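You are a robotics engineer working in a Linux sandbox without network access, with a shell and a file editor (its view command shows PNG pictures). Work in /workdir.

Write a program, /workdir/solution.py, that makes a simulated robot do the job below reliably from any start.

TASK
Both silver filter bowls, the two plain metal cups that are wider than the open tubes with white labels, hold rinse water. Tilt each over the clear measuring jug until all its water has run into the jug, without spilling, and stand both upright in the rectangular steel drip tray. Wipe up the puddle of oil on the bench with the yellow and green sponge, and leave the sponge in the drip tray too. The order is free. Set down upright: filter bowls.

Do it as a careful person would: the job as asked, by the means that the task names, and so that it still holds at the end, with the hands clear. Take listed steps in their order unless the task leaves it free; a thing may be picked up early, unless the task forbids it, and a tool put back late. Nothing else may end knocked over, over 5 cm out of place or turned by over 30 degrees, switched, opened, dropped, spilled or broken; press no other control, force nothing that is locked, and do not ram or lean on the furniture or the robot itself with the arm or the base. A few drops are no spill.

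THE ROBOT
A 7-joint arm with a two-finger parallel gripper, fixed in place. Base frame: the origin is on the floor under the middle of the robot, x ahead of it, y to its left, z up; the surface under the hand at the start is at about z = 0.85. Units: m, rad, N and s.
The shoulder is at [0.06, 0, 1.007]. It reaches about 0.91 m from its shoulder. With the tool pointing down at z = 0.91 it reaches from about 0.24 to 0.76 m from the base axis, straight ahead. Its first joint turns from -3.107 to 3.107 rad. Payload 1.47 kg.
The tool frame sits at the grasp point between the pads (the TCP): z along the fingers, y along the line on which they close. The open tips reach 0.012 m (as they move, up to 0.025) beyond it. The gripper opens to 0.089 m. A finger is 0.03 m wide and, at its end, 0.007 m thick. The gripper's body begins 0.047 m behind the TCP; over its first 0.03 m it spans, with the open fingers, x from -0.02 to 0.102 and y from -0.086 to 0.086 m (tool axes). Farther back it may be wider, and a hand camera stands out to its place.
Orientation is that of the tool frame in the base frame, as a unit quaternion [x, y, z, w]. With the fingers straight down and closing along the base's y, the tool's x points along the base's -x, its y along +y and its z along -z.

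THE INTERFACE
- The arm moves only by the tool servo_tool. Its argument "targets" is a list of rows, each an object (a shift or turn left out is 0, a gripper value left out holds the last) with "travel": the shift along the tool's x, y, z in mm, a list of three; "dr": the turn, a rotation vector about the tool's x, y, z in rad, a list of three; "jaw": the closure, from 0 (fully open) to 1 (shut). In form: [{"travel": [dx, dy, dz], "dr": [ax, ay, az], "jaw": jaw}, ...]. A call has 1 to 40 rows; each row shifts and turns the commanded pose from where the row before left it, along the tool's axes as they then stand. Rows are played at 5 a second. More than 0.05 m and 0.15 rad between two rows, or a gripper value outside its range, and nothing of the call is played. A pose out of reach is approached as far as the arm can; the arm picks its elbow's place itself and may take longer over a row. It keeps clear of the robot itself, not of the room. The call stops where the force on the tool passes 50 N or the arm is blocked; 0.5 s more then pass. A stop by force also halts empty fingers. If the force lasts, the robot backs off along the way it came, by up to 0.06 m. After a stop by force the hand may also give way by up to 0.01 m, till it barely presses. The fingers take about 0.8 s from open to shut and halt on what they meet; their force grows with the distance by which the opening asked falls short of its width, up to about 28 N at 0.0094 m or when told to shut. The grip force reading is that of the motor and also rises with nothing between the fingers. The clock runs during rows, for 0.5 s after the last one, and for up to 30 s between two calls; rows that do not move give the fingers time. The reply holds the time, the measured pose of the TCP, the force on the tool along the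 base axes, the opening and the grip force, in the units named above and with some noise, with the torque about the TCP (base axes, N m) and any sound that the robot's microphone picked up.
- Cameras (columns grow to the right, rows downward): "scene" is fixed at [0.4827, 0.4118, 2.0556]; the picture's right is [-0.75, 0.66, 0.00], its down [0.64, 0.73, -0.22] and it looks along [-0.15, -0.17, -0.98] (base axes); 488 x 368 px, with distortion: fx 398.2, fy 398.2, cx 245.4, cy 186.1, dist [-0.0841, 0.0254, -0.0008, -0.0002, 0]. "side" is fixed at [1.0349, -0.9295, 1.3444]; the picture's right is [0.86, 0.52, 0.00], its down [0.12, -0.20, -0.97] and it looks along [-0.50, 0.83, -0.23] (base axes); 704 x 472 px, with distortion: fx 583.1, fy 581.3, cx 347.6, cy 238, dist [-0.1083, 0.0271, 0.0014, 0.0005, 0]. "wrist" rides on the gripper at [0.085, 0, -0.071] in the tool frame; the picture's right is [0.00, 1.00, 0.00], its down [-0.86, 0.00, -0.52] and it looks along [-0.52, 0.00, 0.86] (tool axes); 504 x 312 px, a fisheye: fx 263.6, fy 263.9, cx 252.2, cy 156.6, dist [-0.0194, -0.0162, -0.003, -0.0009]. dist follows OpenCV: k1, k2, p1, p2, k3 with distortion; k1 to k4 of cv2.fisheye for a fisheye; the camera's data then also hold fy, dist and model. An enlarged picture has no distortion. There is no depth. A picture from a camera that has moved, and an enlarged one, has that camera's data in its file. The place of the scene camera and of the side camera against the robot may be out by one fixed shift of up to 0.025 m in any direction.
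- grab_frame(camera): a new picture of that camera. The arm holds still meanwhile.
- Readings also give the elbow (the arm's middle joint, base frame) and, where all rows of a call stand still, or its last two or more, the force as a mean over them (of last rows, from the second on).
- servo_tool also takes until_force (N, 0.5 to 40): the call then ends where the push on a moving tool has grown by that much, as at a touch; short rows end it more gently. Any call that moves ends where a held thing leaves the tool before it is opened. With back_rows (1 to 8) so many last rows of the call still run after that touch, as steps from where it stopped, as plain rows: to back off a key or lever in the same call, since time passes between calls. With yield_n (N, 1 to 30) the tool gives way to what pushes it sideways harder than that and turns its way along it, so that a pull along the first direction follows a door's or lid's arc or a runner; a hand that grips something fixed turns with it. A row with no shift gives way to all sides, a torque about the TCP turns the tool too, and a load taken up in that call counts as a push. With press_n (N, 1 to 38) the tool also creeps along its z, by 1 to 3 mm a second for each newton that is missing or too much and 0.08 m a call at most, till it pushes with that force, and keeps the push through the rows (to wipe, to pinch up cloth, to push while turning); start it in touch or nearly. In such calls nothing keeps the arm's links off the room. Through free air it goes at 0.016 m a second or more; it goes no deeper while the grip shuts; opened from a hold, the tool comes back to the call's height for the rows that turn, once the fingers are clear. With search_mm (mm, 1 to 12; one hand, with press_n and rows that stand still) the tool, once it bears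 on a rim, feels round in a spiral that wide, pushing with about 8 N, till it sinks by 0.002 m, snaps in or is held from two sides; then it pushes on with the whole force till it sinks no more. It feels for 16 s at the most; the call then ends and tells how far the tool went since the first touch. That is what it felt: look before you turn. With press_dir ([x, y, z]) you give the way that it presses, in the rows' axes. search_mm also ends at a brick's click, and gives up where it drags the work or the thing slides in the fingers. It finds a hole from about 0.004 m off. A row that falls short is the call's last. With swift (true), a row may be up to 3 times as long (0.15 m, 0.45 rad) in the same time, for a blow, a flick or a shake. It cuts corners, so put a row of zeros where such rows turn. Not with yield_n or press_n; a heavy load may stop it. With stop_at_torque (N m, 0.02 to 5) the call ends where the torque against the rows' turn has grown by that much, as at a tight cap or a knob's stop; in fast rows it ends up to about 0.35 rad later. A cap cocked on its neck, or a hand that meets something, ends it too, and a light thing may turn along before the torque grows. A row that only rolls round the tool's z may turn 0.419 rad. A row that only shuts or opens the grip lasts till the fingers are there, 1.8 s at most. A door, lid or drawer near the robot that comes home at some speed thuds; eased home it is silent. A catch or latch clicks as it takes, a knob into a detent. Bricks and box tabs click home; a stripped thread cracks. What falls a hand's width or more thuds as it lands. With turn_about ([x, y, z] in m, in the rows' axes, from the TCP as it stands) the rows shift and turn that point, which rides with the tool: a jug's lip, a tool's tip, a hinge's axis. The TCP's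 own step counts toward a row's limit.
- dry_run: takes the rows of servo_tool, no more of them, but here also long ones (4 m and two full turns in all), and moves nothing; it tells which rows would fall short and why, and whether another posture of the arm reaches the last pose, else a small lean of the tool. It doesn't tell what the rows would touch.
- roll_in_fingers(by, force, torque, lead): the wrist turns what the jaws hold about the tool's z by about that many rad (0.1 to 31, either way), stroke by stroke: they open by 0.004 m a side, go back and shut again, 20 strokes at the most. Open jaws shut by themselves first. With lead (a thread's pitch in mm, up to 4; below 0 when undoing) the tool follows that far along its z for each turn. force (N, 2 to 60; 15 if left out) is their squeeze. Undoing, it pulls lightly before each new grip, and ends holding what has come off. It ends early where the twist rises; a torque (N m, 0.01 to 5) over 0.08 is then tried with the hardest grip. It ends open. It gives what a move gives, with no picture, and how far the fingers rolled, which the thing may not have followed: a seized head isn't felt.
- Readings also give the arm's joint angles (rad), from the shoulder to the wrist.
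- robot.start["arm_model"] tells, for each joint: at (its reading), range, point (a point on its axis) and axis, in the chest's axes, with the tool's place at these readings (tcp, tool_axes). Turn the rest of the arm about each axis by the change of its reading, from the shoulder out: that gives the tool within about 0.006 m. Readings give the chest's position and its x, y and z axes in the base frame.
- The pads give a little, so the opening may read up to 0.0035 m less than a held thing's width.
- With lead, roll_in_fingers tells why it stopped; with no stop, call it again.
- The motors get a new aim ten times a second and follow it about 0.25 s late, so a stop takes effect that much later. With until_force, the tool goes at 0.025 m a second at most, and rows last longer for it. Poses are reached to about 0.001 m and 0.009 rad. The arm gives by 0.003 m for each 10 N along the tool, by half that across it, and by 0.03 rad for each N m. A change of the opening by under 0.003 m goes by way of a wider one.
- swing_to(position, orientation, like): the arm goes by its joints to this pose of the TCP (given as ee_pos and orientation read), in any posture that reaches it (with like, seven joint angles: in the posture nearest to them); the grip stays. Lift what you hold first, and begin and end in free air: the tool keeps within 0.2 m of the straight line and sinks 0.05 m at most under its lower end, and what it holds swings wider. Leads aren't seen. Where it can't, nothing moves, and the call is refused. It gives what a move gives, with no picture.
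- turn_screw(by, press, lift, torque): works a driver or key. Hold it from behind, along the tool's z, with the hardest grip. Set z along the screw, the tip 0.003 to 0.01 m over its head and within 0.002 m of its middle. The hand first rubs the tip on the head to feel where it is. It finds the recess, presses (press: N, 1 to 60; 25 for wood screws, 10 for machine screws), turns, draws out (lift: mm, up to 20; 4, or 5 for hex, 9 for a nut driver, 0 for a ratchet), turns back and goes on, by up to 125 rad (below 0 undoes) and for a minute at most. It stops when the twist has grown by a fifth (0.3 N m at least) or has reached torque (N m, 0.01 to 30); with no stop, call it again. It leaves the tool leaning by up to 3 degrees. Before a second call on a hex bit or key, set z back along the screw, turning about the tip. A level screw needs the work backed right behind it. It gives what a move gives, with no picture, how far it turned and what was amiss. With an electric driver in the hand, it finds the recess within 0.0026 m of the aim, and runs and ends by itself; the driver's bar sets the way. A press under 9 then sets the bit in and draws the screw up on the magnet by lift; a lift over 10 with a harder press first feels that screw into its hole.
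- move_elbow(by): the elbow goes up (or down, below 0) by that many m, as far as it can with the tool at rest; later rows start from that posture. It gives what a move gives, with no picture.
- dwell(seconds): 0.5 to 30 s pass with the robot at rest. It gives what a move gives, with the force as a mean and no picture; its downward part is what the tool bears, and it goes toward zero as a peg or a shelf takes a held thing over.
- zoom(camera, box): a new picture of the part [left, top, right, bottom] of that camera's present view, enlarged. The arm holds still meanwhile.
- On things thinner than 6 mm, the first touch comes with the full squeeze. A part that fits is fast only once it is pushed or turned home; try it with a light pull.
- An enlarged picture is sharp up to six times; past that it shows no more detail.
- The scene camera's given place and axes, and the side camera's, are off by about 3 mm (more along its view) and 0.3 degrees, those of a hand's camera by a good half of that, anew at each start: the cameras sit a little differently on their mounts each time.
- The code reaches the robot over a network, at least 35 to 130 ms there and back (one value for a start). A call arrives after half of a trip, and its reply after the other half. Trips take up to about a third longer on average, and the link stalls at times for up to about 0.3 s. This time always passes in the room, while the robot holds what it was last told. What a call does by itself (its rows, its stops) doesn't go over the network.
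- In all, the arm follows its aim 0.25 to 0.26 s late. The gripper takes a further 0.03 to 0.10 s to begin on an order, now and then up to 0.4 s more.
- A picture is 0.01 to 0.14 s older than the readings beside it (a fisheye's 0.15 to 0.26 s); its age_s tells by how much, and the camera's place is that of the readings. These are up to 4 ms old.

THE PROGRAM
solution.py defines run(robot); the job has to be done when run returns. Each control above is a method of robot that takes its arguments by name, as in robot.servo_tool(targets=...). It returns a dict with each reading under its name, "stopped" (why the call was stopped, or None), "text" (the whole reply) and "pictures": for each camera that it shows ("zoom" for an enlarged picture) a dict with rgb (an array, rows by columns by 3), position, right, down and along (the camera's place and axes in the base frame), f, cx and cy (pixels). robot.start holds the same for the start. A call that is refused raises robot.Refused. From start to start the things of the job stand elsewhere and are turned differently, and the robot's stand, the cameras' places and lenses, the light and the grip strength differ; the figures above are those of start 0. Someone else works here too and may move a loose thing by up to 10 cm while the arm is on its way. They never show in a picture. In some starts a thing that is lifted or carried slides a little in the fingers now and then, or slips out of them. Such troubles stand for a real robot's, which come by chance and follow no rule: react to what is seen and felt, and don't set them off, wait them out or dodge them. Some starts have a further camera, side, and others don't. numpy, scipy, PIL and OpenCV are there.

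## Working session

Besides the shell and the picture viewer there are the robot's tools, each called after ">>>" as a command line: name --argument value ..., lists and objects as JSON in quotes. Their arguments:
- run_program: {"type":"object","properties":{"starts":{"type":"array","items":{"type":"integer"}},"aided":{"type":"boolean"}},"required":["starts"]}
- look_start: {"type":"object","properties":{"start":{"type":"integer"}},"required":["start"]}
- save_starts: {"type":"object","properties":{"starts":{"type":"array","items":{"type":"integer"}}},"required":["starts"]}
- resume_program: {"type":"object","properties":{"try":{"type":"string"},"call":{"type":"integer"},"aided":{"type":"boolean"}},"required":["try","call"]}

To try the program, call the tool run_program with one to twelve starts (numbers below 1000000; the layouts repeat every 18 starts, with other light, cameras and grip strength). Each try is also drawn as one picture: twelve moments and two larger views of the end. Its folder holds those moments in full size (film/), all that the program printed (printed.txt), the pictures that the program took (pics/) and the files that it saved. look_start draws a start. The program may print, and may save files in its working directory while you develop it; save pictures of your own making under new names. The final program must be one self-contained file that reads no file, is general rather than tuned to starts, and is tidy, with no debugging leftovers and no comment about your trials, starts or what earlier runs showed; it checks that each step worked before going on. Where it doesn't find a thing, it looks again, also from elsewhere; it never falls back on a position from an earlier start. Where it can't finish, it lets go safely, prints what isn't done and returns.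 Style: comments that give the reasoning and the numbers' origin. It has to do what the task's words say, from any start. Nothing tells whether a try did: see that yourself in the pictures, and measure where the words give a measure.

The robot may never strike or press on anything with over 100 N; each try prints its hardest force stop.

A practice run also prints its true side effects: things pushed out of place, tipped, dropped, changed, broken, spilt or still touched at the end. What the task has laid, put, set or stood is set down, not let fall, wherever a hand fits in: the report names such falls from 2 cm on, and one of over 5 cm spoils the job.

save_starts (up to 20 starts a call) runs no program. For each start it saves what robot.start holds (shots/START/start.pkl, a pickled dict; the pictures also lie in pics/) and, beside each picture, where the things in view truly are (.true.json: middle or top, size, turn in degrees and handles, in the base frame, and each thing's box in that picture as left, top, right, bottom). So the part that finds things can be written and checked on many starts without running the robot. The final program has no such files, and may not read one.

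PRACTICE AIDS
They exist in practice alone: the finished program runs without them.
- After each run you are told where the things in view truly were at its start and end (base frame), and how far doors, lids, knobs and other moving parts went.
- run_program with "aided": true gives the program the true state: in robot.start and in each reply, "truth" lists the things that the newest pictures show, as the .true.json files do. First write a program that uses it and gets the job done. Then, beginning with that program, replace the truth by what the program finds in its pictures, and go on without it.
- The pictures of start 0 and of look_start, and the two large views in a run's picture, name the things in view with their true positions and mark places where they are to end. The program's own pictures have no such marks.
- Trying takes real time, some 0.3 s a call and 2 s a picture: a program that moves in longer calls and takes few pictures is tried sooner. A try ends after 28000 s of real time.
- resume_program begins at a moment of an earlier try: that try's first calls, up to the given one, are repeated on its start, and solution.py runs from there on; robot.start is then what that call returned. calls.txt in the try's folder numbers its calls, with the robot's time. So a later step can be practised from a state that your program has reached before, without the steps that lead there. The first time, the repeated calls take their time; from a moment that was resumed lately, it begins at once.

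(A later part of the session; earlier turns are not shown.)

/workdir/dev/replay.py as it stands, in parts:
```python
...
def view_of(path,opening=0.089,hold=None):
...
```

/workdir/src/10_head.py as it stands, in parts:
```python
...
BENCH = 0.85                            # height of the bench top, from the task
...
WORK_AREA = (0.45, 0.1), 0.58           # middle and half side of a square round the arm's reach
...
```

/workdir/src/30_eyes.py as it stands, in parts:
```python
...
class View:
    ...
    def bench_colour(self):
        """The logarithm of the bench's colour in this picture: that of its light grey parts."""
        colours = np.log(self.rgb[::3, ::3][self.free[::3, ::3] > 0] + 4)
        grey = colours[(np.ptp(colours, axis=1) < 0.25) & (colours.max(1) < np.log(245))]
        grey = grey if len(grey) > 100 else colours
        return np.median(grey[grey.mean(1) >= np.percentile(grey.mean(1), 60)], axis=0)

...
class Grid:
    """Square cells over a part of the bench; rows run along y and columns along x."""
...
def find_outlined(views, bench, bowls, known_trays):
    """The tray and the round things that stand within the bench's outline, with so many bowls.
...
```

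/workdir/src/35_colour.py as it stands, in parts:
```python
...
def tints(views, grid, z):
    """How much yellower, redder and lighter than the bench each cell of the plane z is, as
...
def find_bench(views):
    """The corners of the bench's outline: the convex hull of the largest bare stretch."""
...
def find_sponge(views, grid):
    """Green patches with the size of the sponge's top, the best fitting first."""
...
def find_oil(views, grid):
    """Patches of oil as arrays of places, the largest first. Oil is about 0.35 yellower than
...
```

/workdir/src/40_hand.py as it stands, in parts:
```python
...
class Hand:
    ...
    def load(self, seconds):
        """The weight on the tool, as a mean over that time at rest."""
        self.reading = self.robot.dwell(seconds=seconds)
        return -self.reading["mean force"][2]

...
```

```bash
cd /workdir && cat dev/lg.py; python - <<'E'
import pickle
log=pickle.load(open('runs/032_start89/log.pkl','rb'))
for n,name,k,r in log:
    if 185<=n<=194:
        print(n,name,k)
        print('   ',r.get('text','').replace('\n',' | ')[:700])
        for t in r.get('truth',[]):
            if t['name']=='filter bowl': print('      ',t['centre'],t.get('tilt'))
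E
sed -n 185,196p runs/032_start89/calls.txt | cut -c1-300; ls runs/032_start89 runs/032_start89/film
```

```text
import sys,pickle,numpy as np
d,a,b=sys.argv[1],int(sys.argv[2]),int(sys.argv[3])
names=sys.argv[4].split(',') if len(sys.argv)>4 else ['jug']
L=pickle.load(open(f'/workdir/runs/{d}/log.pkl','rb'))
for n,name,k,r in L:
    if a<=n<=b:
        s=f"{n} {name[:5]} t={r.get('clock')} p={r.get('ee_pos')} F={r.get('mean force',r.get('force'))} o={r.get('opening')} {r.get('stopped') or ''}"
        if name=='grab_frame':
            s=f"{n} grab "+' | '.join(f"{t['name'][-4:]} {np.round(t.get('centre',t.get('top')),3).tolist()} y{t.get('yaw')} t{t.get('tilt')}" for t in r.get('truth',[]) if any(x in t['name'] for x in names))
        print(s[:230])
185 servo_tool {'until_force': 4}
    clock: 261.2 | ee_pos: [0.2984, 0.1497, 0.9383] | orientation: [0.688, -0.524, 0.4, 0.303] | force: [-0.9, -0.1, -0.4] | wrist_torque: [0.01, -0.02, 0.02] | opening: 0.0885 | grip_force: 0.1 | joint angles: [1.011, -0.009, 0.103, 2.347, -0.621, 1.693, 2.639] | elbow: [0.0803, 0.0438, 1.3012] | joints allow a turn about the tool's z of: [0.349, -5.585] | chest position: [-0.0001, -0.0, 1.007] | chest axes: [[1.0, 0.0, 0.0], [0.0, 1.0, 0.0], [0.0, 0.0, 1.0]]
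       [0.303, 0.142, 0.91] 0
       [0.159, 0.424, 0.91] 0
186 dwell {'seconds': 0.5}
    clock: 262.3 | ee_pos: [0.2982, 0.1499, 0.9384] | orientation: [0.688, -0.524, 0.4, 0.303] | force: [1.0, 0.4, 0.0] | mean force: [-0.13, -0.03, 0.05] | wrist_torque: [-0.03, 0.01, 0.02] | opening: 0.0885 | grip_force: 0.1 | joint angles: [1.011, -0.009, 0.103, 2.346, -0.62, 1.693, 2.641] | elbow: [0.0803, 0.0438, 1.3012] | chest position: [-0.0001, -0.0, 1.007] | chest axes: [[1.0, 0.0, 0.0], [0.0, 1.0, 0.0], [0.0, 0.0, 1.0]]
       [0.303, 0.142, 0.91] 0
       [0.159, 0.424, 0.91] 0
187 grab_frame {'camera': 'wrist'}
    taken
       [0.303, 0.142, 0.91] 0
       [0.159, 0.424, 0.91] 0
188 servo_tool {}
    clock: 264.0 | ee_pos: [0.2984, 0.1501, 0.9387] | orientation: [0.688, -0.524, 0.4, 0.302] | force: [0.3, 0.1, 0.2] | mean force: [0.18, 0.18, 0.33] | wrist_torque: [-0.01, 0.0, -0.01] | opening: 0.0729 | grip_force: 13.6 | joint angles: [1.011, -0.009, 0.103, 2.346, -0.621, 1.695, 2.641] | elbow: [0.0803, 0.0438, 1.3012] | joints allow a turn about the tool's z of: [0.349, -5.585] | chest position: [-0.0001, -0.0, 1.007] | chest axes: [[1.0, 0.0, 0.0], [0.0, 1.0, 0.0], [0.0, 0.0, 1.0]]
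       [0.301, 0.141, 0.91] 0
       [0.159, 0.424, 0.91] 0
189 servo_tool {}
    clock: 264.8 | ee_pos: [0.2982, 0.1493, 0.9433] | orientation: [0.688, -0.525, 0.4, 0.303] | force: [0.6, 0.6, -3.1] | wrist_torque: [0.04, -0.01, 0.01] | opening: 0.0729 | grip_force: 13.7 | joint angles: [1.011, -0.021, 0.105, 2.344, -0.62, 1.703, 2.632] | elbow: [0.0797, 0.0431, 1.3009] | joints allow a turn about the tool's z of: [0.349, -5.585] | chest position: [-0.0001, -0.0, 1.007] | chest axes: [[1.0, 0.0, 0.0], [0.0, 1.0, 0.0], [0.0, 0.0, 1.0]]
       [0.301, 0.14, 0.915] 0
       [0.159, 0.424, 0.91] 0
190 servo_tool {'until_force': 2.5}
    clock: 270.7 | ee_pos: [0.2982, 0.1504, 1.0696] | orientation: [0.688, -0.525, 0.401, 0.301] | force: [-0.9, 0.2, -1.2] | wrist_torque: [-0.02, -0.02, -0.02] | opening: 0.0743 | grip_force: 0.0 | joint angles: [0.997, -0.18, 0.143, 2.152, -0.648, 1.99, 2.424] | elbow: [0.0538, 0.0036, 1.3031] | joints allow a turn about the tool's z of: [0.698, -5.411] | chest position: [-0.0001, -0.0, 1.007] | chest axes: [[1.0, 0.0, 0.0], [0.0, 1.0, 0.0], [0.0, 0.0, 1.0]] | heard: thud | stopped in row 10: the force on the tool changed by as much as was asked; the commanded pose now lies on the row's line, as far along as the tool got
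       [0.392, 0.179, 0.886] 89
       [0.159, 0.424, 0.91] 0
191 dwell {'seconds': 0.5}
    clock: 271.7 | ee_pos: [0.2982, 0.1504, 1.0694] | orientation: [0.688, -0.525, 0.4, 0.302] | force: [0.3, -0.1, -0.1] | mean force: [-0.13, -0.08, 0.15] | wrist_torque: [0.0, 0.01, -0.02] | opening: 0.0685 | grip_force: 0.1 | joint angles: [0.998, -0.18, 0.141, 2.152, -0.646, 1.99, 2.424] | elbow: [0.0538, 0.0036, 1.3031] | chest position: [-0.0001, -0.0, 1.007] | chest axes: [[1.0, 0.0, 0.0], [0.0, 1.0, 0.0], [0.0, 0.0, 1.0]]
       [0.391, 0.179, 0.886] 89
       [0.159, 0.424, 0.91] 0
192 grab_frame {'camera': 'wrist'}
    taken
       [0.391, 0.179, 0.886] 89
       [0.159, 0.424, 0.91] 0
193 servo_tool {}
    clock: 272.9 | ee_pos: [0.2982, 0.1504, 1.0694] | orientation: [0.688, -0.525, 0.4, 0.302] | force: [0.5, -0.2, 0.3] | mean force: [0.06, 0.18, 0.12] | wrist_torque: [-0.01, -0.01, -0.01] | opening: 0.0889 | grip_force: 0.0 | joint angles: [0.998, -0.18, 0.141, 2.152, -0.646, 1.99, 2.424] | elbow: [0.0538, 0.0036, 1.3031] | joints allow a turn about the tool's z of: [0.698, -5.411] | chest position: [-0.0001, -0.0, 1.007] | chest axes: [[1.0, 0.0, 0.0], [0.0, 1.0, 0.0], [0.0, 0.0, 1.0]]
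       [0.391, 0.179, 0.886] 89
       [0.159, 0.424, 0.91] 0
194 servo_tool {}
    clock: 274.5 | ee_pos: [0.2992, 0.1497, 1.1253] | orientation: [0.69, -0.523, 0.399, 0.303] | force: [-0.2, 0.4, 0.2] | wrist_torque: [-0.03, 0.01, 0.0] | opening: 0.0889 | grip_force: 0.0 | joint angles: [0.986, -0.204, 0.157, 2.026, -0.684, 2.108, 2.316] | elbow: [0.0494, -0.0064, 1.3029] | joints allow a turn about the tool's z of: [0.698, -5.411] | chest position: [-0.0001, -0.0, 1.007] | chest axes: [[1.0, 0.0, 0.0], [0.0, 1.0, 0.0], [0.0, 0.0, 1.0]]
       [0.391, 0.179, 0.886] 89
       [0.159, 0.424, 0.91] 0
185 261.2 s servo_tool
186 262.3 s dwell
187 262.3 s grab_frame
188 264.0 s servo_tool
189 264.8 s servo_tool
190 270.7 s servo_tool
191 271.7 s dwell
192 271.8 s grab_frame
193 272.9 s servo_tool
194 274.5 s servo_tool
195 276.1 s servo_tool
196 279.2 s swing_to
runs/032_start89:
calls.txt
film
film.png
log.pkl
out.txt
pics
printed.txt
rec.pkl
solution.py

runs/032_start89/film:
00_0s.png
01_24s.png
02_58s.png
03_75s.png
04_103s.png
05_137s.png
06_182s.png
07_227s.png
08_285s.png
09_343s.png
10_454s.png
11_542s.png
```

View /workdir/runs/032_start89/film.png

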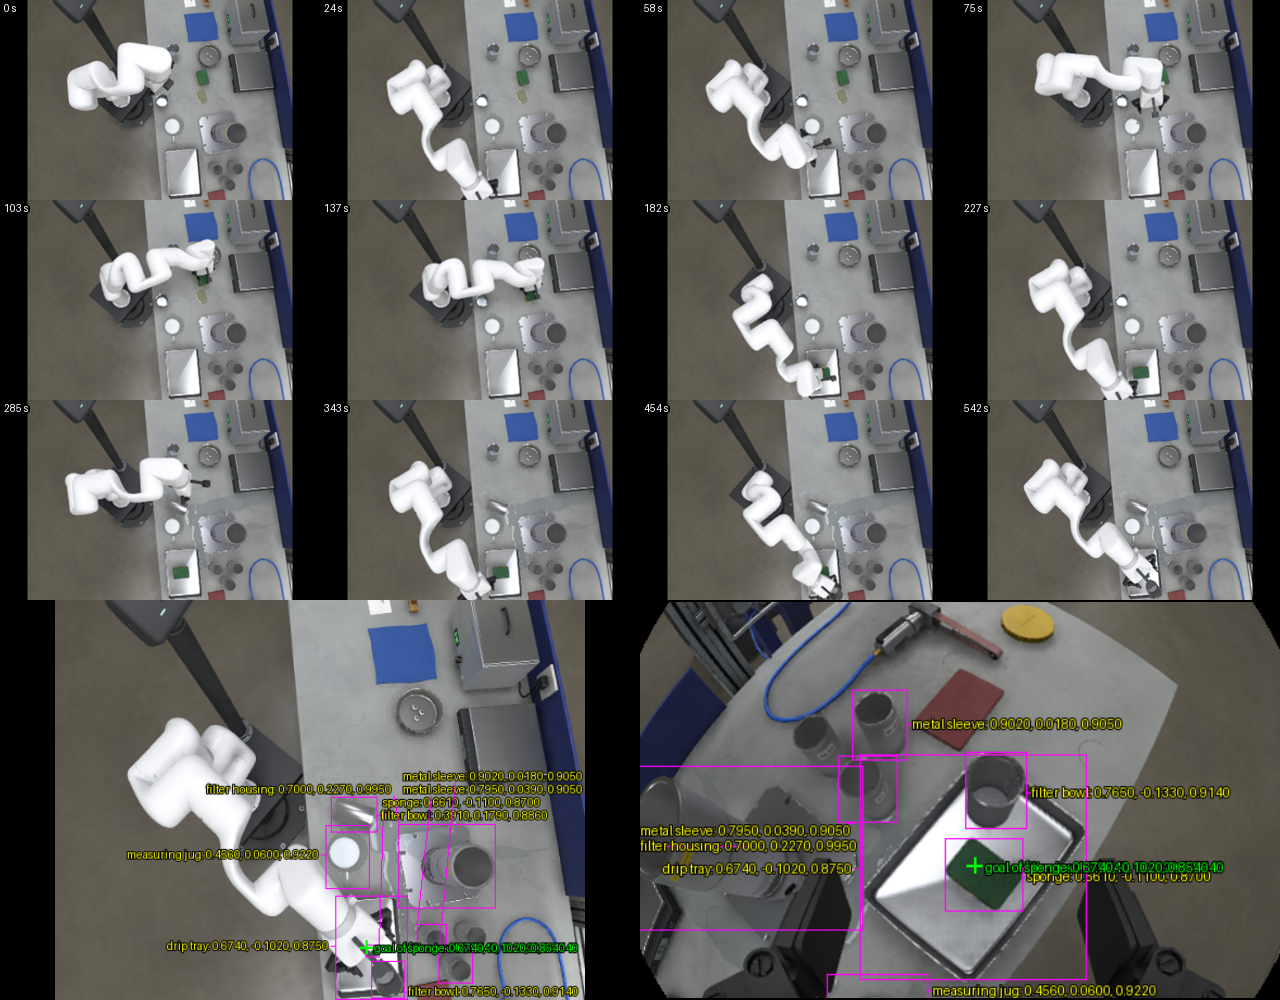

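```bash
cd /workdir && ls runs/*/log.pkl | wc -l && cat > dev/slides.py <<'E'
import glob,pickle,numpy as np,sys
from scipy.spatial.transform import Rotation as R
for f in sorted(glob.glob('/workdir/runs/%s/log.pkl'%(sys.argv[1] if len(sys.argv)>1 else '*'))):
    try: L=pickle.load(open(f,'rb'))
    except Exception as e: continue
    prev=None
    for n,name,k,r in L:
        if 'ee_pos' not in r or 'truth' not in r: continue
        p=np.array(r['ee_pos']);A=R.from_quat(r['orientation']).as_matrix()
        c=[t for t in r['truth'] if t['name'] in('filter bowl','sponge') and 'centre' in t]
        if not c: continue
        t=min(c,key=lambda t:np.linalg.norm(np.array(t['centre'])-p))
        loc=A.T@(np.array(t['centre'])-p)
        held=r['grip_force']>3 and np.linalg.norm(loc)<0.1
        if prev is not None and prev[3]:
            d=np.linalg.norm(loc-prev[0])
            if d>0.005 and (held or k.get('press_n') is None and np.linalg.norm(p-prev[2])>0.004):
                print(f.split('/')[-2],n,name[:5],t['name'][-6:],'slid',np.round((loc-prev[0])*1000).astype(int),'z',round(prev[2][2],3),'->',round(p[2],3),'o',prev[4],r['opening'],'g',r['grip_force'],'tilt',t.get('tilt'),'thud' if 'thud' in r['text'] else '',(r['stopped'] or '')[:60])
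        prev=(loc,n,p,held,r['opening'])
E
python dev/slides.py | cut -c1-200 | head -80
```

```text
38
015_start46 71 servo r bowl slid [-33   0  23] z 0.939 -> 1.126 o 0.0724 0.0719 g 26.7 tilt 1  
015_start46 98 servo r bowl slid [27  0 20] z 1.118 -> 1.082 o 0.0719 0.0719 g 26.9 tilt 5  
015_start46 99 servo r bowl slid [111 -70  88] z 1.082 -> 1.069 o 0.0719 0.0001 g 2.3 tilt 87 thud stopped in row 12: the held thing left the tool; the command
015_start50 72 servo sponge slid [-2  2  4] z 0.888 -> 1.123 o 0.0478 0.0477 g 4.4 tilt None  
015_start50 224 servo r bowl slid [3 2 5] z 1.081 -> 1.076 o 0.0722 0.0722 g 26.3 tilt 103  
015_start52 94 servo r bowl slid [8 0 7] z 1.083 -> 1.076 o 0.0732 0.0732 g 27.8 tilt 88  
015_start52 125 servo r bowl slid [-5  0 -2] z 1.091 -> 0.953 o 0.0732 0.0732 g 27.6 tilt 19  
015_start53 149 servo r bowl slid [28 -1 19] z 1.082 -> 1.078 o 0.0728 0.0728 g 22.8 tilt 58  
015_start53 154 servo r bowl slid [-15  -1  -4] z 1.078 -> 1.119 o 0.0728 0.0728 g 23.3 tilt 0  
016_start52 156 servo sponge slid [-3  1  5] z 0.884 -> 1.124 o 0.0482 0.0476 g 5.4 tilt None  
016_start52 251 servo r bowl slid [-5  0  4] z 1.094 -> 0.955 o 0.0716 0.0716 g 25.3 tilt 3  
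016_start54 80 servo sponge slid [-3  2  4] z 0.887 -> 1.123 o 0.048 0.0474 g 4.9 tilt None  
016_start54 219 servo r bowl slid [ 6  0 -4] z 1.083 -> 1.103 o 0.0711 0.0709 g 24.8 tilt 110  
016_start55 72 servo sponge slid [-2  1  5] z 0.887 -> 1.124 o 0.0473 0.0471 g 4.7 tilt None  
016_start56 161 servo sponge slid [-1  2  5] z 0.888 -> 1.123 o 0.0479 0.0477 g 4.3 tilt None  
017_start58 86 servo sponge slid [-2  1  5] z 0.885 -> 1.122 o 0.0474 0.0467 g 5.2 tilt None  
017_start58 268 servo r bowl slid [-44   1  22] z 0.94 -> 0.989 o 0.0731 0.0736 g 23.4 tilt 0  
017_start58 352 servo r bowl slid [-5  0  1] z 1.128 -> 1.112 o 0.0716 0.0712 g 24.0 tilt 44  
018_start61 98 servo sponge slid [-1  2  4] z 0.886 -> 1.122 o 0.0481 0.0473 g 4.4 tilt None  
018_start61 244 servo r bowl slid [-1  0 11] z 1.239 -> 1.239 o 0.0711 0.0715 g 20.9 tilt 7  
018_start62 87 servo sponge slid [-2  3  5] z 0.888 -> 1.124 o 0.048 0.0474 g 4.6 tilt None  
018_start63 170 servo sponge slid [-2  2  5] z 0.888 -> 1.122 o 0.0482 0.0475 g 4.4 tilt None  
018_start66 142 servo sponge slid [-1  2  4] z 0.888 -> 1.123 o 0.047 0.0467 g 4.9 tilt None  
018_start66 227 servo r bowl slid [-40   1  32] z 0.941 -> 0.991 o 0.0716 0.0701 g 27.3 tilt 1  
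018_start66 322 servo r bowl slid [-6  0  4] z 1.124 -> 0.983 o 0.0724 0.071 g 24.6 tilt 1  
018_start67 173 servo r bowl slid [ 3  4 -2] z 1.096 -> 1.134 o 0.0764 0.0709 g 27.1 tilt 4  
018_start67 255 servo sponge slid [-1  2  4] z 0.888 -> 1.123 o 0.0484 0.0476 g 5.2 tilt None  
018_start68 89 servo sponge slid [-2  2  4] z 0.886 -> 1.122 o 0.0478 0.0475 g 4.4 tilt None  
028_start66 96 servo sponge slid [-2  2  5] z 0.889 -> 1.122 o 0.0473 0.0468 g 4.1 tilt None  
028_start66 179 servo r bowl slid [-5 -1  3] z 0.938 -> 1.125 o 0.0719 0.0713 g 27.8 tilt 0  
028_start72 259 servo r bowl slid [-28   0  17] z 0.939 -> 1.126 o 0.0729 0.0734 g 26.5 tilt 0  
028_start72 330 servo r bowl slid [-4  0  3] z 0.94 -> 1.124 o 0.0717 0.0711 g 26.3 tilt 1  
028_start85 273 servo r bowl slid [-7  1  2] z 1.121 -> 1.122 o 0.0714 0.0714 g 27.8 tilt 3  
028_start89 95 servo sponge slid [-1  2  5] z 0.887 -> 1.122 o 0.0484 0.0477 g 4.8 tilt None  
032_start72 88 servo sponge slid [-2  2  5] z 0.885 -> 1.124 o 0.0486 0.048 g 4.9 tilt None  
032_start85 185 servo sponge slid [-2  2  4] z 0.887 -> 1.123 o 0.0474 0.0469 g 4.5 tilt None  
032_start85 286 servo r bowl slid [-5  0  2] z 1.125 -> 1.125 o 0.0711 0.0711 g 27.3 tilt 1  
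032_start89 95 servo sponge slid [-1  1  5] z 0.887 -> 1.122 o 0.0486 0.0474 g 4.2 tilt None  
032_start89 190 servo r bowl slid [-141  -97   67] z 0.943 -> 1.07 o 0.0729 0.0743 g 0.0 tilt 89 thud stopped in row 10: the force on the tool changed by as much 
032_start97 293 servo r bowl slid [-5  0  2] z 1.125 -> 1.122 o 0.0728 0.073 g 28.0 tilt 0  
```

```bash
cd /workdir && python dev/build.py && cp solution.py dev/solution_033.py
```

```text
unused: []
1430 lines
```

>>> run_program --starts '[99,100,101,102,103,104,105,106,107,108]'

```text
start 99: the program ran to its end; ended at 615 s after 379 calls; force stops 0; side effects: none; picture: runs/033_start99/film.png
truly, at the start (base frame, m): filter bowl middle [0.524, 0.182, 0.91], turned -58.0 degrees; measuring jug middle [0.445, 0.077, 0.922], turned -38.0 degrees; drip tray top [0.74, -0.151, 0.854], turned 152.0 degrees; filter bowl middle [0.37, 0.226, 0.91], turned -25.0 degrees; sponge middle [0.59, 0.474, 0.866]
truly, at the end (base frame, m): filter bowl middle [0.795, -0.232, 0.914], turned -176.0 degrees; measuring jug middle [0.445, 0.077, 0.922], turned -38.0 degrees; drip tray top [0.74, -0.151, 0.854], turned 152.0 degrees; filter bowl middle [0.711, -0.084, 0.914], turned -18.0 degrees; sponge middle [0.654, -0.148, 0.87]; drip tray middle [0.74, -0.151, 0.875], turned 152.0 degrees
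truly, parts that move: tare key slides from 0 (shut) to 2 (open) mm: -0 at the start, -0 to -0 on the way, -0 at the end; ultrasonic bath timer knob turns from 0 (shut) to 270 (open) degrees: 0 at the start, 0 to 0 on the way, 0 at the end; ultrasonic bath power button slides from 0 (shut) to 2 (open) mm: -0 at the start, -0 to -0 on the way, -0 at the end
The job is done.

start 100: the program ran to its end; ended at 532 s after 360 calls; force stops 0; side effects: none; picture: runs/033_start100/film.png
truly, at the start (base frame, m): filter bowl middle [0.434, 0.095, 0.91], turned -63.0 degrees; measuring jug middle [0.576, 0.067, 0.922], turned 45.0 degrees; drip tray top [0.735, -0.113, 0.854], turned -45.0 degrees; filter bowl middle [0.414, 0.28, 0.91], turned -5.0 degrees; sponge middle [0.566, 0.434, 0.866]
truly, at the end (base frame, m): filter bowl middle [0.644, -0.084, 0.914], turned 34.0 degrees; measuring jug middle [0.576, 0.067, 0.922], turned 45.0 degrees; drip tray top [0.735, -0.113, 0.854], turned -45.0 degrees; filter bowl middle [0.767, -0.209, 0.914], turned -29.0 degrees; sponge middle [0.763, -0.087, 0.87]; drip tray middle [0.735, -0.113, 0.875], turned -45.0 degrees
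truly, parts that move: tare key slides from 0 (shut) to 2 (open) mm: -0 at the start, -0 to -0 on the way, -0 at the end; ultrasonic bath timer knob turns from 0 (shut) to 270 (open) degrees: 0 at the start, 0 to 0 on the way, 0 at the end; ultrasonic bath power button slides from 0 (shut) to 2 (open) mm: -0 at the start, -0 to -0 on the way, -0 at the end
The job is done.

start 101: the program ran to its end; ended at 530 s after 335 calls; force stops 0; side effects: none; picture: runs/033_start101/film.png
truly, at the start (base frame, m): filter bowl middle [0.257, 0.195, 0.91], turned 115.0 degrees; measuring jug middle [0.5, 0.047, 0.922], turned 45.0 degrees; drip tray top [0.655, -0.134, 0.854], turned -62.0 degrees; filter bowl middle [0.281, 0.375, 0.91], turned 26.0 degrees; sponge middle [0.438, 0.396, 0.866]
truly, at the end (base frame, m): filter bowl middle [0.654, -0.231, 0.914], turned -25.0 degrees; measuring jug middle [0.5, 0.047, 0.922], turned 45.0 degrees; drip tray top [0.655, -0.134, 0.854], turned -62.0 degrees; filter bowl middle [0.654, -0.033, 0.914], turned -65.0 degrees; sponge middle [0.643, -0.136, 0.87]; drip tray middle [0.655, -0.134, 0.875], turned -62.0 degrees
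truly, parts that move: tare key slides from 0 (shut) to 2 (open) mm: -0 at the start, -0 to -0 on the way, -0 at the end; ultrasonic bath timer knob turns from 0 (shut) to 270 (open) degrees: 0 at the start, 0 to 0 on the way, 0 at the end; ultrasonic bath power button slides from 0 (shut) to 2 (open) mm: -0 at the start, -0 to -0 on the way, -0 at the end
The job is done.

start 102: the program ran to its end; ended at 589 s after 385 calls; force stops 0; side effects: none; picture: runs/033_start102/film.png
truly, at the start (base frame, m): filter bowl middle [0.274, 0.313, 0.91], turned 4.0 degrees; measuring jug middle [0.541, 0.102, 0.922], turned 45.0 degrees; drip tray top [0.699, -0.123, 0.854], turned 126.0 degrees; filter bowl middle [0.387, 0.113, 0.91], turned 50.0 degrees; sponge middle [0.324, 0.491, 0.866]
truly, at the end (base frame, m): filter bowl middle [0.686, -0.029, 0.914], turned -130.0 degrees; measuring jug middle [0.541, 0.102, 0.922], turned 45.0 degrees; drip tray top [0.699, -0.123, 0.854], turned 126.0 degrees; filter bowl middle [0.715, -0.219, 0.914], turned 12.0 degrees; sponge middle [0.692, -0.131, 0.87]; drip tray middle [0.699, -0.123, 0.875], turned 126.0 degrees
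truly, parts that move: tare key slides from 0 (shut) to 2 (open) mm: -0 at the start, -0 to -0 on the way, -0 at the end; ultrasonic bath power button slides from 0 (shut) to 2 (open) mm: -0 at the start, -0 to -0 on the way, -0 at the end; ultrasonic bath timer knob turns from 0 (shut) to 270 (open) degrees: 0 at the start, 0 to 0 on the way, 0 at the end
Trouble: a move was stopped: stopped in row 4: the force on the tool changed by as much as was asked; the commanded pose now lies on the row's line, as far along as the tool got
The job is done.

start 103: the program ran to its end; ended at 530 s after 334 calls; force stops 0; side effects: none; picture: runs/033_start103/film.png
truly, at the start (base frame, m): filter bowl middle [0.411, 0.238, 0.91], turned -175.0 degrees; measuring jug middle [0.484, 0.041, 0.922], turned -22.0 degrees; drip tray top [0.75, -0.191, 0.854], turned -42.0 degrees; filter bowl middle [0.254, 0.347, 0.91], turned 21.0 degrees; sponge middle [0.474, 0.361, 0.866]
truly, at the end (base frame, m): filter bowl middle [0.78, -0.279, 0.914], turned -150.0 degrees; measuring jug middle [0.484, 0.041, 0.922], turned -22.0 degrees; drip tray top [0.75, -0.191, 0.854], turned -42.0 degrees; filter bowl middle [0.742, -0.116, 0.914], turned -124.0 degrees; sponge middle [0.667, -0.167, 0.87]; drip tray middle [0.75, -0.191, 0.875], turned -42.0 degrees
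truly, parts that move: tare key slides from 0 (shut) to 2 (open) mm: -0 at the start, -0 to -0 on the way, -0 at the end; ultrasonic bath power button slides from 0 (shut) to 2 (open) mm: -0 at the start, -0 to -0 on the way, -0 at the end; ultrasonic bath timer knob turns from 0 (shut) to 270 (open) degrees: 0 at the start, 0 to 0 on the way, 0 at the end
The job is done.

start 104: the program ran to its end; ended at 526 s after 354 calls; force stops 0; side effects: none; picture: runs/033_start104/film.png
truly, at the start (base frame, m): filter bowl middle [0.254, 0.262, 0.91], turned 134.0 degrees; measuring jug middle [0.541, 0.102, 0.922], turned 45.0 degrees; drip tray top [0.66, -0.092, 0.854], turned 139.0 degrees; filter bowl middle [0.374, 0.346, 0.91], turned -40.0 degrees; sponge middle [0.57, 0.466, 0.866]
truly, at the end (base frame, m): filter bowl middle [0.757, -0.112, 0.914], turned 26.0 degrees; measuring jug middle [0.541, 0.102, 0.922], turned 45.0 degrees; drip tray top [0.66, -0.092, 0.854], turned 139.0 degrees; filter bowl middle [0.568, -0.068, 0.914], turned -5.0 degrees; sponge middle [0.653, -0.099, 0.87]; drip tray middle [0.66, -0.092, 0.875], turned 139.0 degrees
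truly, parts that move: tare key slides from 0 (shut) to 2 (open) mm: -0 at the start, -0 to -0 on the way, -0 at the end; ultrasonic bath power button slides from 0 (shut) to 2 (open) mm: -0 at the start, -0 to -0 on the way, -0 at the end; ultrasonic bath timer knob turns from 0 (shut) to 270 (open) degrees: 0 at the start, 0 to 0 on the way, 0 at the end
The job is done.

start 105: the program ran to its end; ended at 540 s after 354 calls; force stops 0; side effects: none; picture: runs/033_start105/film.png
truly, at the start (base frame, m): filter bowl middle [0.363, 0.303, 0.91], turned 52.0 degrees; measuring jug middle [0.505, 0.067, 0.922], turned 45.0 degrees; drip tray top [0.663, -0.189, 0.854], turned -44.0 degrees; filter bowl middle [0.291, 0.248, 0.91], turned -47.0 degrees; sponge middle [0.591, 0.393, 0.866]
truly, at the end (base frame, m): filter bowl middle [0.716, -0.175, 0.914], turned -83.0 degrees; measuring jug middle [0.505, 0.067, 0.922], turned 45.0 degrees; drip tray top [0.663, -0.189, 0.854], turned -44.0 degrees; filter bowl middle [0.569, -0.163, 0.914], turned 129.0 degrees; sponge middle [0.69, -0.271, 0.87]; drip tray middle [0.663, -0.189, 0.875], turned -44.0 degrees
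truly, parts that move: tare key slides from 0 (shut) to 2 (open) mm: -0 at the start, -0 to -0 on the way, -0 at the end; ultrasonic bath power button slides from 0 (shut) to 2 (open) mm: -0 at the start, -0 to -0 on the way, -0 at the end; ultrasonic bath timer knob turns from 0 (shut) to 270 (open) degrees: 0 at the start, 0 to 0 on the way, 0 at the end
The job is done.

start 106: the program ran to its end; ended at 531 s after 384 calls; force stops 0; side effects: bowl tipped; spilled 136 ml or g; bowl was dropped, not set down; something was spilt; filter bowl was let fall 5 cm into its place; picture: runs/033_start106/film.png
truly, at the start (base frame, m): filter bowl middle [0.4, 0.265, 0.91], turned 141.0 degrees; measuring jug middle [0.444, 0.064, 0.922], turned -136.0 degrees; drip tray top [0.649, -0.076, 0.854], turned -44.0 degrees; filter bowl middle [0.167, 0.363, 0.91], turned -77.0 degrees; sponge middle [0.403, 0.431, 0.866]
truly, at the end (base frame, m): filter bowl middle [0.707, -0.065, 0.914], turned -158.0 degrees; measuring jug middle [0.444, 0.064, 0.922], turned -136.0 degrees; drip tray top [0.649, -0.076, 0.854], turned -44.0 degrees; filter bowl middle [0.099, 0.41, 0.886], turned -126.0 degrees; sponge middle [0.683, -0.155, 0.87]; nut middle [0.355, 0.553, 0.868], turned -5.0 degrees; nut middle [0.328, 0.58, 0.868], turned -45.0 degrees; nut middle [0.355, 0.581, 0.868], turned -25.0 degrees; steel parts dish middle [0.346, 0.573, 0.871], turned -45.0 degrees
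truly, parts that move: tare key slides from 0 (shut) to 2 (open) mm: -0 at the start, -0 to -0 on the way, -0 at the end; sander trigger turns from 0 (shut) to 6 (open) degrees: -0 at the start, -0 to -0 on the way, -0 at the end; ultrasonic bath timer knob turns from 0 (shut) to 270 (open) degrees: 0 at the start, 0 to 0 on the way, 0 at the end; ultrasonic bath power button slides from 0 (shut) to 2 (open) mm: -0 at the start, -0 to -0 on the way, -0 at the end
Trouble: the bowl has left the hand
Not done: both bowls emptied and standing in the tray.

start 107: the program ran to its end; ended at 1424 s after 933 calls; force stops 0; side effects: sponge was laid on the spill, not wiped over it; picture: runs/033_start107/film.png
truly, at the start (base frame, m): filter bowl middle [0.303, 0.142, 0.91], turned 149.0 degrees; measuring jug middle [0.456, 0.06, 0.922], turned -49.0 degrees; drip tray top [0.674, -0.103, 0.854], turned 134.0 degrees; filter bowl middle [0.159, 0.424, 0.91], turned 152.0 degrees; sponge middle [0.403, 0.431, 0.866]
truly, at the end (base frame, m): filter bowl middle [0.696, -0.196, 0.914], turned -100.0 degrees; measuring jug middle [0.456, 0.06, 0.922], turned -49.0 degrees; drip tray top [0.674, -0.103, 0.854], turned 134.0 degrees; filter bowl middle [0.721, -0.093, 0.914], turned -40.0 degrees; sponge middle [0.404, 0.436, 0.866]; nut middle [0.355, 0.553, 0.868], turned -5.0 degrees; steel parts dish middle [0.346, 0.573, 0.871], turned -45.0 degrees; nut middle [0.356, 0.581, 0.868], turned -25.0 degrees; nut middle [0.328, 0.58, 0.868], turned -45.0 degrees; tare key middle [0.591, 0.513, 0.872], slid to -0.0 (shut 0.0, open 0.002); filter housing middle [0.7, 0.226, 0.995], turned -41.0 degrees; ultrasonic bath power button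 middle [0.386, 0.762, 0.876], slid to -0.0 (shut 0.0, open 0.002); parts scale middle [0.619, 0.661, 0.876], turned -45.0 degrees
truly, parts that move: tare key slides from 0 (shut) to 2 (open) mm: -0 at the start, -0 to -0 on the way, -0 at the end; ultrasonic bath power button slides from 0 (shut) to 2 (open) mm: -0 at the start, -0 to -0 on the way, -0 at the end; ultrasonic bath timer knob turns from 0 (shut) to 270 (open) degrees: 0 at the start, 0 to 0 on the way, 0 at the end; sander trigger turns from 0 (shut) to 6 (open) degrees: -0 at the start, -0 to -0 on the way, -0 at the end
Trouble: there is no clear way to wipe
Trouble: there is no clear way to wipe
Trouble: there is no clear way to wipe
Trouble: there is no clear way to wipe
Trouble: there is no clear way to wipe
Trouble: there is no clear way to wipe
Trouble: there is no clear way to wipe
Trouble: there is no clear way to wipe
Trouble: there is no clear way to wipe
Trouble: there is no clear way to wipe
Trouble: there is no clear way to wipe
Trouble: there is no clear way to wipe
Trouble: there is no clear way to wipe
Not done: the oil wiped up; the sponge in the tray.

start 108: the program ran to its end; ended at 524 s after 337 calls; force stops 0; side effects: none; picture: runs/033_start108/film.png
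truly, at the start (base frame, m): filter bowl middle [0.285, 0.412, 0.91], turned 42.0 degrees; measuring jug middle [0.354, 0.184, 0.922], turned 48.0 degrees; drip tray top [0.578, -0.066, 0.854], turned 45.0 degrees; filter bowl middle [0.073, 0.368, 0.91], turned -14.0 degrees; sponge middle [0.52, 0.481, 0.866]
truly, at the end (base frame, m): filter bowl middle [0.552, -0.163, 0.914], turned -63.0 degrees; measuring jug middle [0.354, 0.184, 0.922], turned 48.0 degrees; drip tray top [0.578, -0.066, 0.854], turned 45.0 degrees; filter bowl middle [0.673, -0.038, 0.914], turned 177.0 degrees; sponge middle [0.569, -0.06, 0.87]; drip tray middle [0.578, -0.066, 0.875], turned 45.0 degrees
truly, parts that move: tare key slides from 0 (shut) to 2 (open) mm: -0 at the start, -0 to -0 on the way, -0 at the end; ultrasonic bath timer knob turns from 0 (shut) to 270 (open) degrees: 0 at the start, 0 to 0 on the way, 0 at the end; ultrasonic bath power button slides from 0 (shut) to 2 (open) mm: -0 at the start, -0 to -0 on the way, -0 at the end
The job is done.
```

```bash
cd /workdir; cat dev/replay.py dev/wm.py; ls runs/033_start107/pics | head -5; ls runs/033_start107/pics | wc -l; grep -n grab runs/033_start107/calls.txt | head -30 | awk '{printf "%s ",$1}'
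```

```text
"""Views from a try's saved pictures."""
import warnings;warnings.simplefilter("ignore")
import glob,json,sys
from PIL import Image
exec(''.join(open(f).read() for f in sorted(glob.glob('/workdir/src/*.py'))))
from wm import load
def view_of(path,opening=0.089,hold=None):
    p=json.load(open(path[:-3]+'json'));p['rgb']=np.array(Image.open(path).convert('RGB'))
    v=View(p)
    cam=np.array([[0,1,0],[-0.857,0,-0.515],[-0.515,0,0.857]])
    axes=v.axes.T@cam;place=v.place-axes@[0.085,0,-0.071]
    s=np.r_[hand_spheres(opening),hold.spheres() if hold else np.zeros((0,4))]
    s=np.delete(s,np.s_[18:31],0)
    v.hide(place+s[:,:3]@axes.T,1.4*s[:,3]);v.tcp=place;v.tool=axes
    return v
"""Montage of a try's wrist pictures: wm.py run cols call..  (call numbers from calls.txt)"""
import sys,glob,json
from PIL import Image, ImageDraw
def load(run):
    calls=[l.split() for l in open(f'/workdir/runs/{run}/calls.txt')]
    grabs=[(int(c[0]),float(c[1])) for c in calls if c[-1]=='grab_frame']
    pics=sorted(glob.glob(f'/workdir/runs/{run}/pics/*_wrist.png'))
    pics=pics[len(pics)-len(grabs):]
    return {g[0]:(p,g[1]) for g,p in zip(grabs,pics)}
if __name__=='__main__':
    cols=int(sys.argv[1]);tiles=[]
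    for a in sys.argv[2:]:
        if '_' in a: run=a;d=load(run);continue
        p,t=d[int(a)];im=Image.open(p).convert('RGB');j=json.load(open(p[:-3]+'json'))
        ImageDraw.Draw(im).text((30,3),f'{run} call {a} {t}s camz {j["position"][2]}',fill=(255,255,0));tiles.append(im)
    w=max(t.size[0] for t in tiles);h=max(t.size[1] for t in tiles)
    m=Image.new('RGB',(w*cols,h*-(-len(tiles)//cols)))
    for k,t in enumerate(tiles): m.paste(t,(w*(k%cols),h*(k//cols)))
    m.save('/workdir/dev/m.png');print(m.size)
000_scene.json
000_scene.png
000_side.json
000_side.png
000_wrist.json
426
5:5 8:8 14:14 17:17 23:23 26:26 29:29 32:32 37:37 40:40 43:43 49:49 63:63 70:70 75:75 77:77 81:81 84:84 87:87 93:93 99:99 102:102 105:105 108:108 114:114 117:117 119:119 122:122 125:125 134:134 
```

View /workdir/runs/033_start107/film.png

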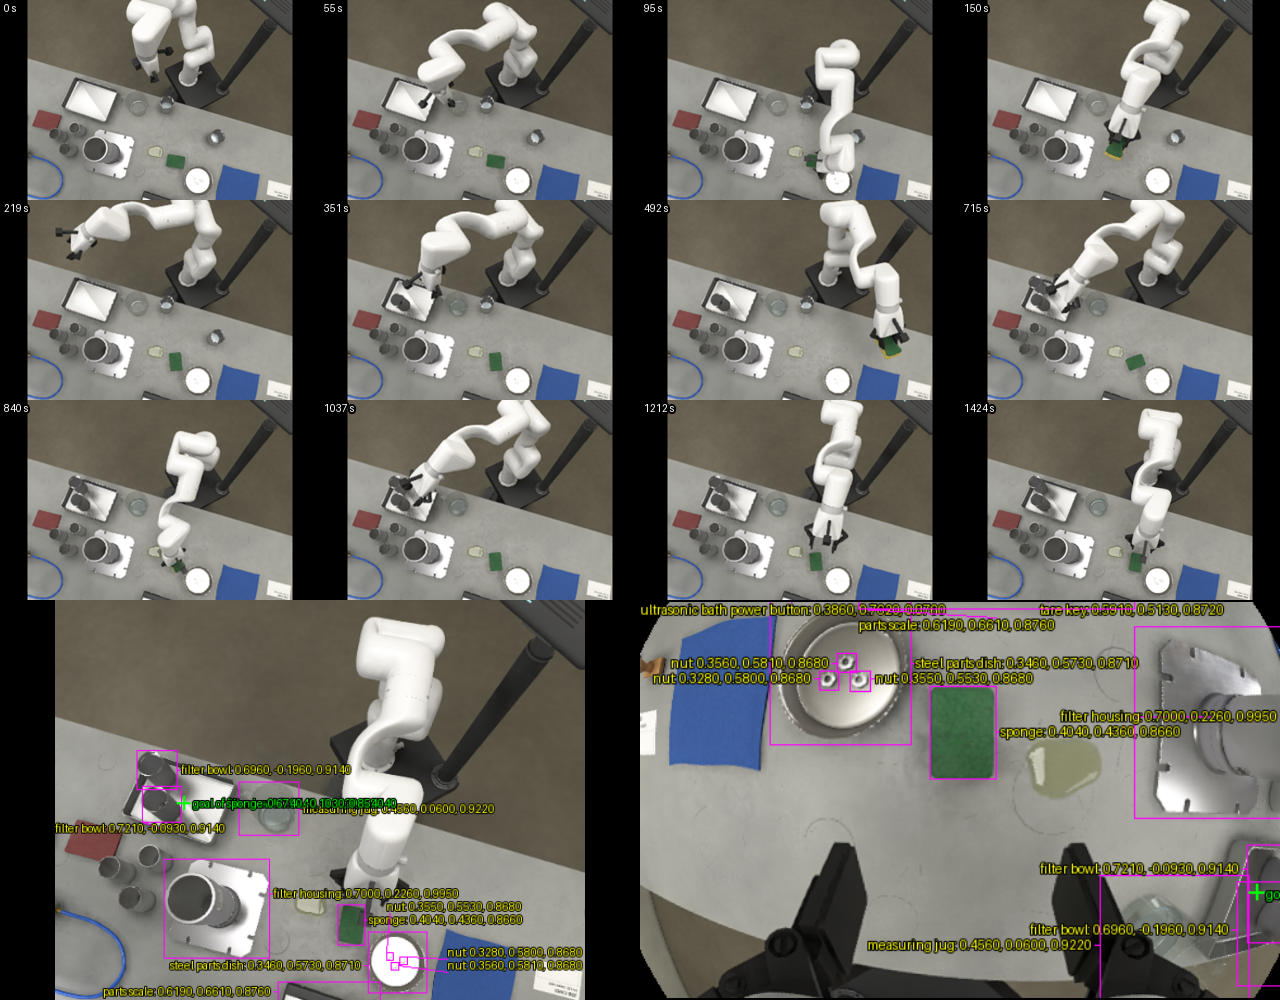

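```bash
cd /workdir/dev && export OMP_NUM_THREADS=1 && cat > t40.py <<'E'
from replay import *
run=sys.argv[1];d=load(run);calls=sorted(d)
views=[view_of(d[c][0]) for c in calls[:10]]
bench=find_bench(views)
for t in find_outlined(views,bench,2,[])+find_sponge(views,Grid(*WORK_AREA,0.003)): print(t.kind,t.xy.round(3),t.yaw and round(np.degrees(t.yaw)),round(t.score,2))
g=Grid(*WORK_AREA,0.003)
for p in find_oil(views,g)[:6]: print('oil',p.mean(0).round(3),len(p)*9e-2,'cm2',np.ptp(p,axis=0).round(3))
y,r,l,s=tints(views,g,BENCH)
im=np.hstack([np.clip(128+250*y,0,255),np.clip(128+600*r,0,255),np.clip(200+200*l,0,255)]).astype(np.uint8)[::-1]
Image.fromarray(im).save('m.png')
E
python t40.py 033_start107
```

```text
tray [ 0.672 -0.102] 134 1.06
housing [0.7   0.228] None 0.84
dish [0.348 0.58 ] None 0.67
bowl [0.162 0.424] None 0.71
bowl [0.304 0.146] None 0.58
jug [0.448 0.074] None 0.68
sponge [0.403 0.432] -38 0.97
oil [ 0.985 -0.286] 116.00999999999999 cm2 [0.144 0.198]
oil [0.919 0.296] 83.7 cm2 [0.123 0.126]
oil [0.466 0.183] 83.07 cm2 [0.111 0.12 ]
oil [0.474 0.334] 59.309999999999995 cm2 [0.093 0.084]
oil [0.655 0.153] 21.33 cm2 [0.066 0.069]
oil [0.475 0.092] 20.07 cm2 [0.075 0.063]
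```

View /workdir/dev/m.png

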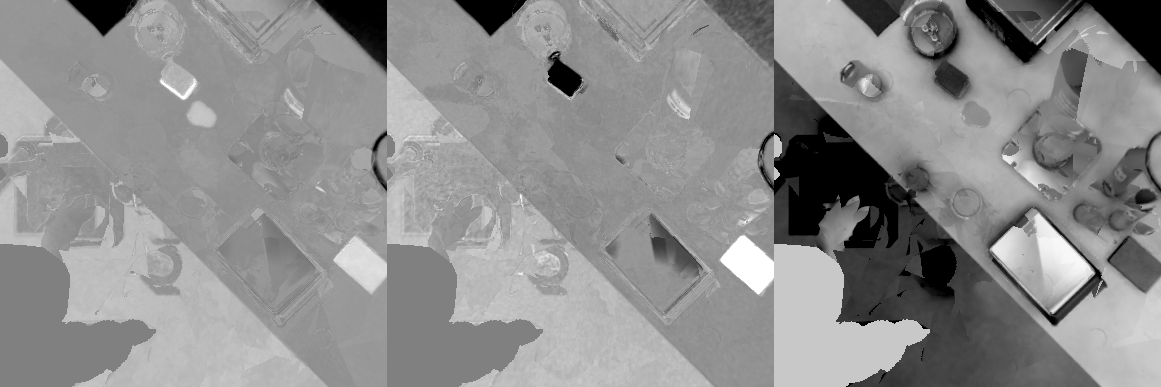

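```bash
cd /workdir/dev && cp m.png m2.png && python - <<'E'
from wm import load
from PIL import Image
d=load('033_start107');c=sorted(d)[:10]
ims=[Image.open(d[k][0]).convert('RGB').resize((378,234)) for k in c[:9]]
m=Image.new('RGB',(378*3,234*3))
for k,i in enumerate(ims): m.paste(i,(378*(k%3),234*(k//3)))
m.save('top_a.png')
E
```

```text
(no output)
```

View /workdir/dev/top_a.png

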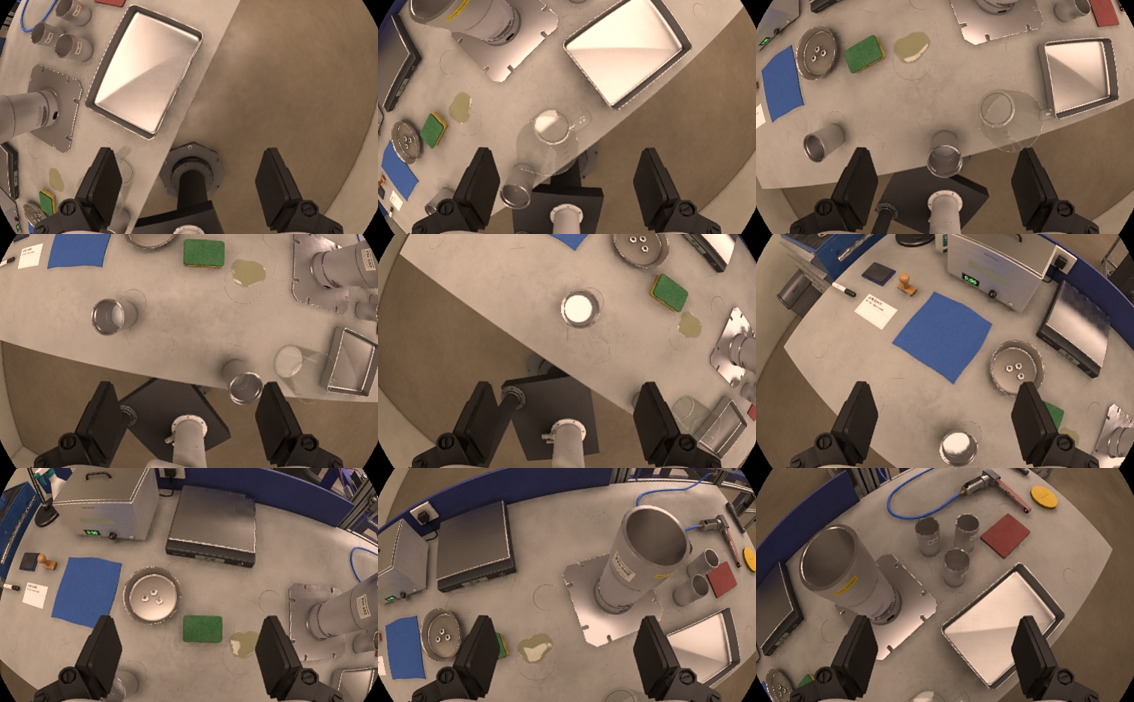

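```bash
cd /workdir/dev && ls ../shots | tr '\n' ' '; cat > t41.py <<'E'
from replay import *
import os
def mode_colour(v):
    c=np.log(v.rgb[::3,::3][v.free[::3,::3]>0]+4);c=c[c.max(1)<np.log(245)]
    c=c[c.mean(1)>np.median(c.mean(1))]
    ch=c-c.mean(1,keepdims=True);m=np.median(ch,0)
    for r in (0.12,0.08,0.05,0.05): 
        k=np.linalg.norm(ch-m,axis=1)<r;m=np.median(ch[k],0)
    return np.median(c[k],0)
def yr(c): return (c[0]+c[1])/2-c[2],c[0]-c[1],np.exp(c.mean())
for run in sorted(glob.glob('/workdir/runs/0[123][39]_*')):
    run=os.path.basename(run)
    try: d=load(run)
    except Exception: continue
    calls=sorted(d)[:10]
    if len(calls)<10: continue
    views=[view_of(d[c][0]) for c in calls]
    a=np.array([yr(mode_colour(v)) for v in views]);b=np.array([yr(v.bench_colour()) for v in views])
    print(run,'y %.2f+-%.3f r %.2f+-%.3f L %3.0f..%3.0f | old y %.2f r %.2f'%(np.median(a[:,0]),np.ptp(a[:,0])/2,np.median(a[:,1]),np.ptp(a[:,1])/2,a[:,2].min(),a[:,2].max(),np.median(b[:,0]),np.median(b[:,1])))
E
OMP_NUM_THREADS=1 python t41.py
```

```text
0 1 10 11 12 13 14 15 16 17 2 3 4 5 6 7 8 9 019_start72 y 0.14+-0.006 r 0.03+-0.003 L 135..161 | old y 0.14 r 0.03
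019_start73 y 0.07+-0.008 r 0.03+-0.005 L 138..162 | old y 0.07 r 0.03
019_start74 y 0.09+-0.015 r 0.02+-0.011 L 158..179 | old y 0.09 r 0.02
019_start75 y 0.05+-0.014 r 0.01+-0.011 L 169..192 | old y 0.05 r 0.01
019_start76 y -0.02+-0.006 r -0.04+-0.004 L 139..199 | old y -0.02 r -0.04
019_start77 y 0.01+-0.006 r -0.07+-0.005 L 143..191 | old y 0.01 r -0.07
019_start78 y 0.07+-0.006 r 0.02+-0.007 L 122..190 | old y 0.07 r 0.02
019_start79 y -0.03+-0.005 r -0.06+-0.006 L 127..169 | old y -0.03 r -0.06
019_start80 y -0.05+-0.008 r -0.04+-0.004 L 137..176 | old y -0.05 r -0.04
029_start90 y 0.01+-0.006 r -0.03+-0.005 L 138..175 | old y 0.01 r -0.04
029_start91 y 0.10+-0.020 r 0.02+-0.007 L 147..159 | old y 0.10 r 0.02
029_start92 y 0.01+-0.006 r -0.02+-0.004 L 137..192 | old y 0.01 r -0.02
029_start93 y 0.07+-0.006 r 0.00+-0.003 L 133..171 | old y 0.07 r 0.01
029_start94 y 0.06+-0.007 r -0.02+-0.004 L 138..172 | old y 0.05 r -0.02
029_start95 y 0.10+-0.015 r 0.03+-0.007 L 131..196 | old y 0.10 r 0.04
029_start96 y 0.05+-0.009 r 0.01+-0.001 L 119..165 | old y 0.05 r 0.01
029_start97 y 0.03+-0.006 r 0.01+-0.004 L 131..194 | old y 0.03 r 0.01
029_start98 y -0.01+-0.005 r -0.05+-0.004 L 136..192 | old y -0.01 r -0.05
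033_start100 y 0.09+-0.011 r 0.03+-0.006 L 127..180 | old y 0.09 r 0.04
033_start101 y 0.01+-0.008 r 0.00+-0.003 L 148..177 | old y 0.01 r 0.00
033_start102 y 0.01+-0.011 r -0.03+-0.008 L 139..199 | old y 0.01 r -0.03
033_start103 y 0.05+-0.005 r -0.01+-0.006 L 139..198 | old y 0.05 r -0.01
033_start104 y 0.04+-0.002 r -0.02+-0.006 L 151..184 | old y 0.03 r -0.01
033_start105 y 0.03+-0.009 r -0.04+-0.006 L 132..157 | old y 0.03 r -0.04
033_start106 y 0.13+-0.008 r 0.09+-0.007 L 132..185 | old y 0.13 r 0.09
033_start107 y 0.23+-0.008 r 0.16+-0.003 L 128..162 | old y 0.14 r 0.13
033_start108 y 0.06+-0.008 r 0.01+-0.009 L 132..167 | old y 0.06 r 0.01
033_start99 y -0.01+-0.005 r -0.02+-0.004 L 146..179 | old y -0.02 r -0.02
```

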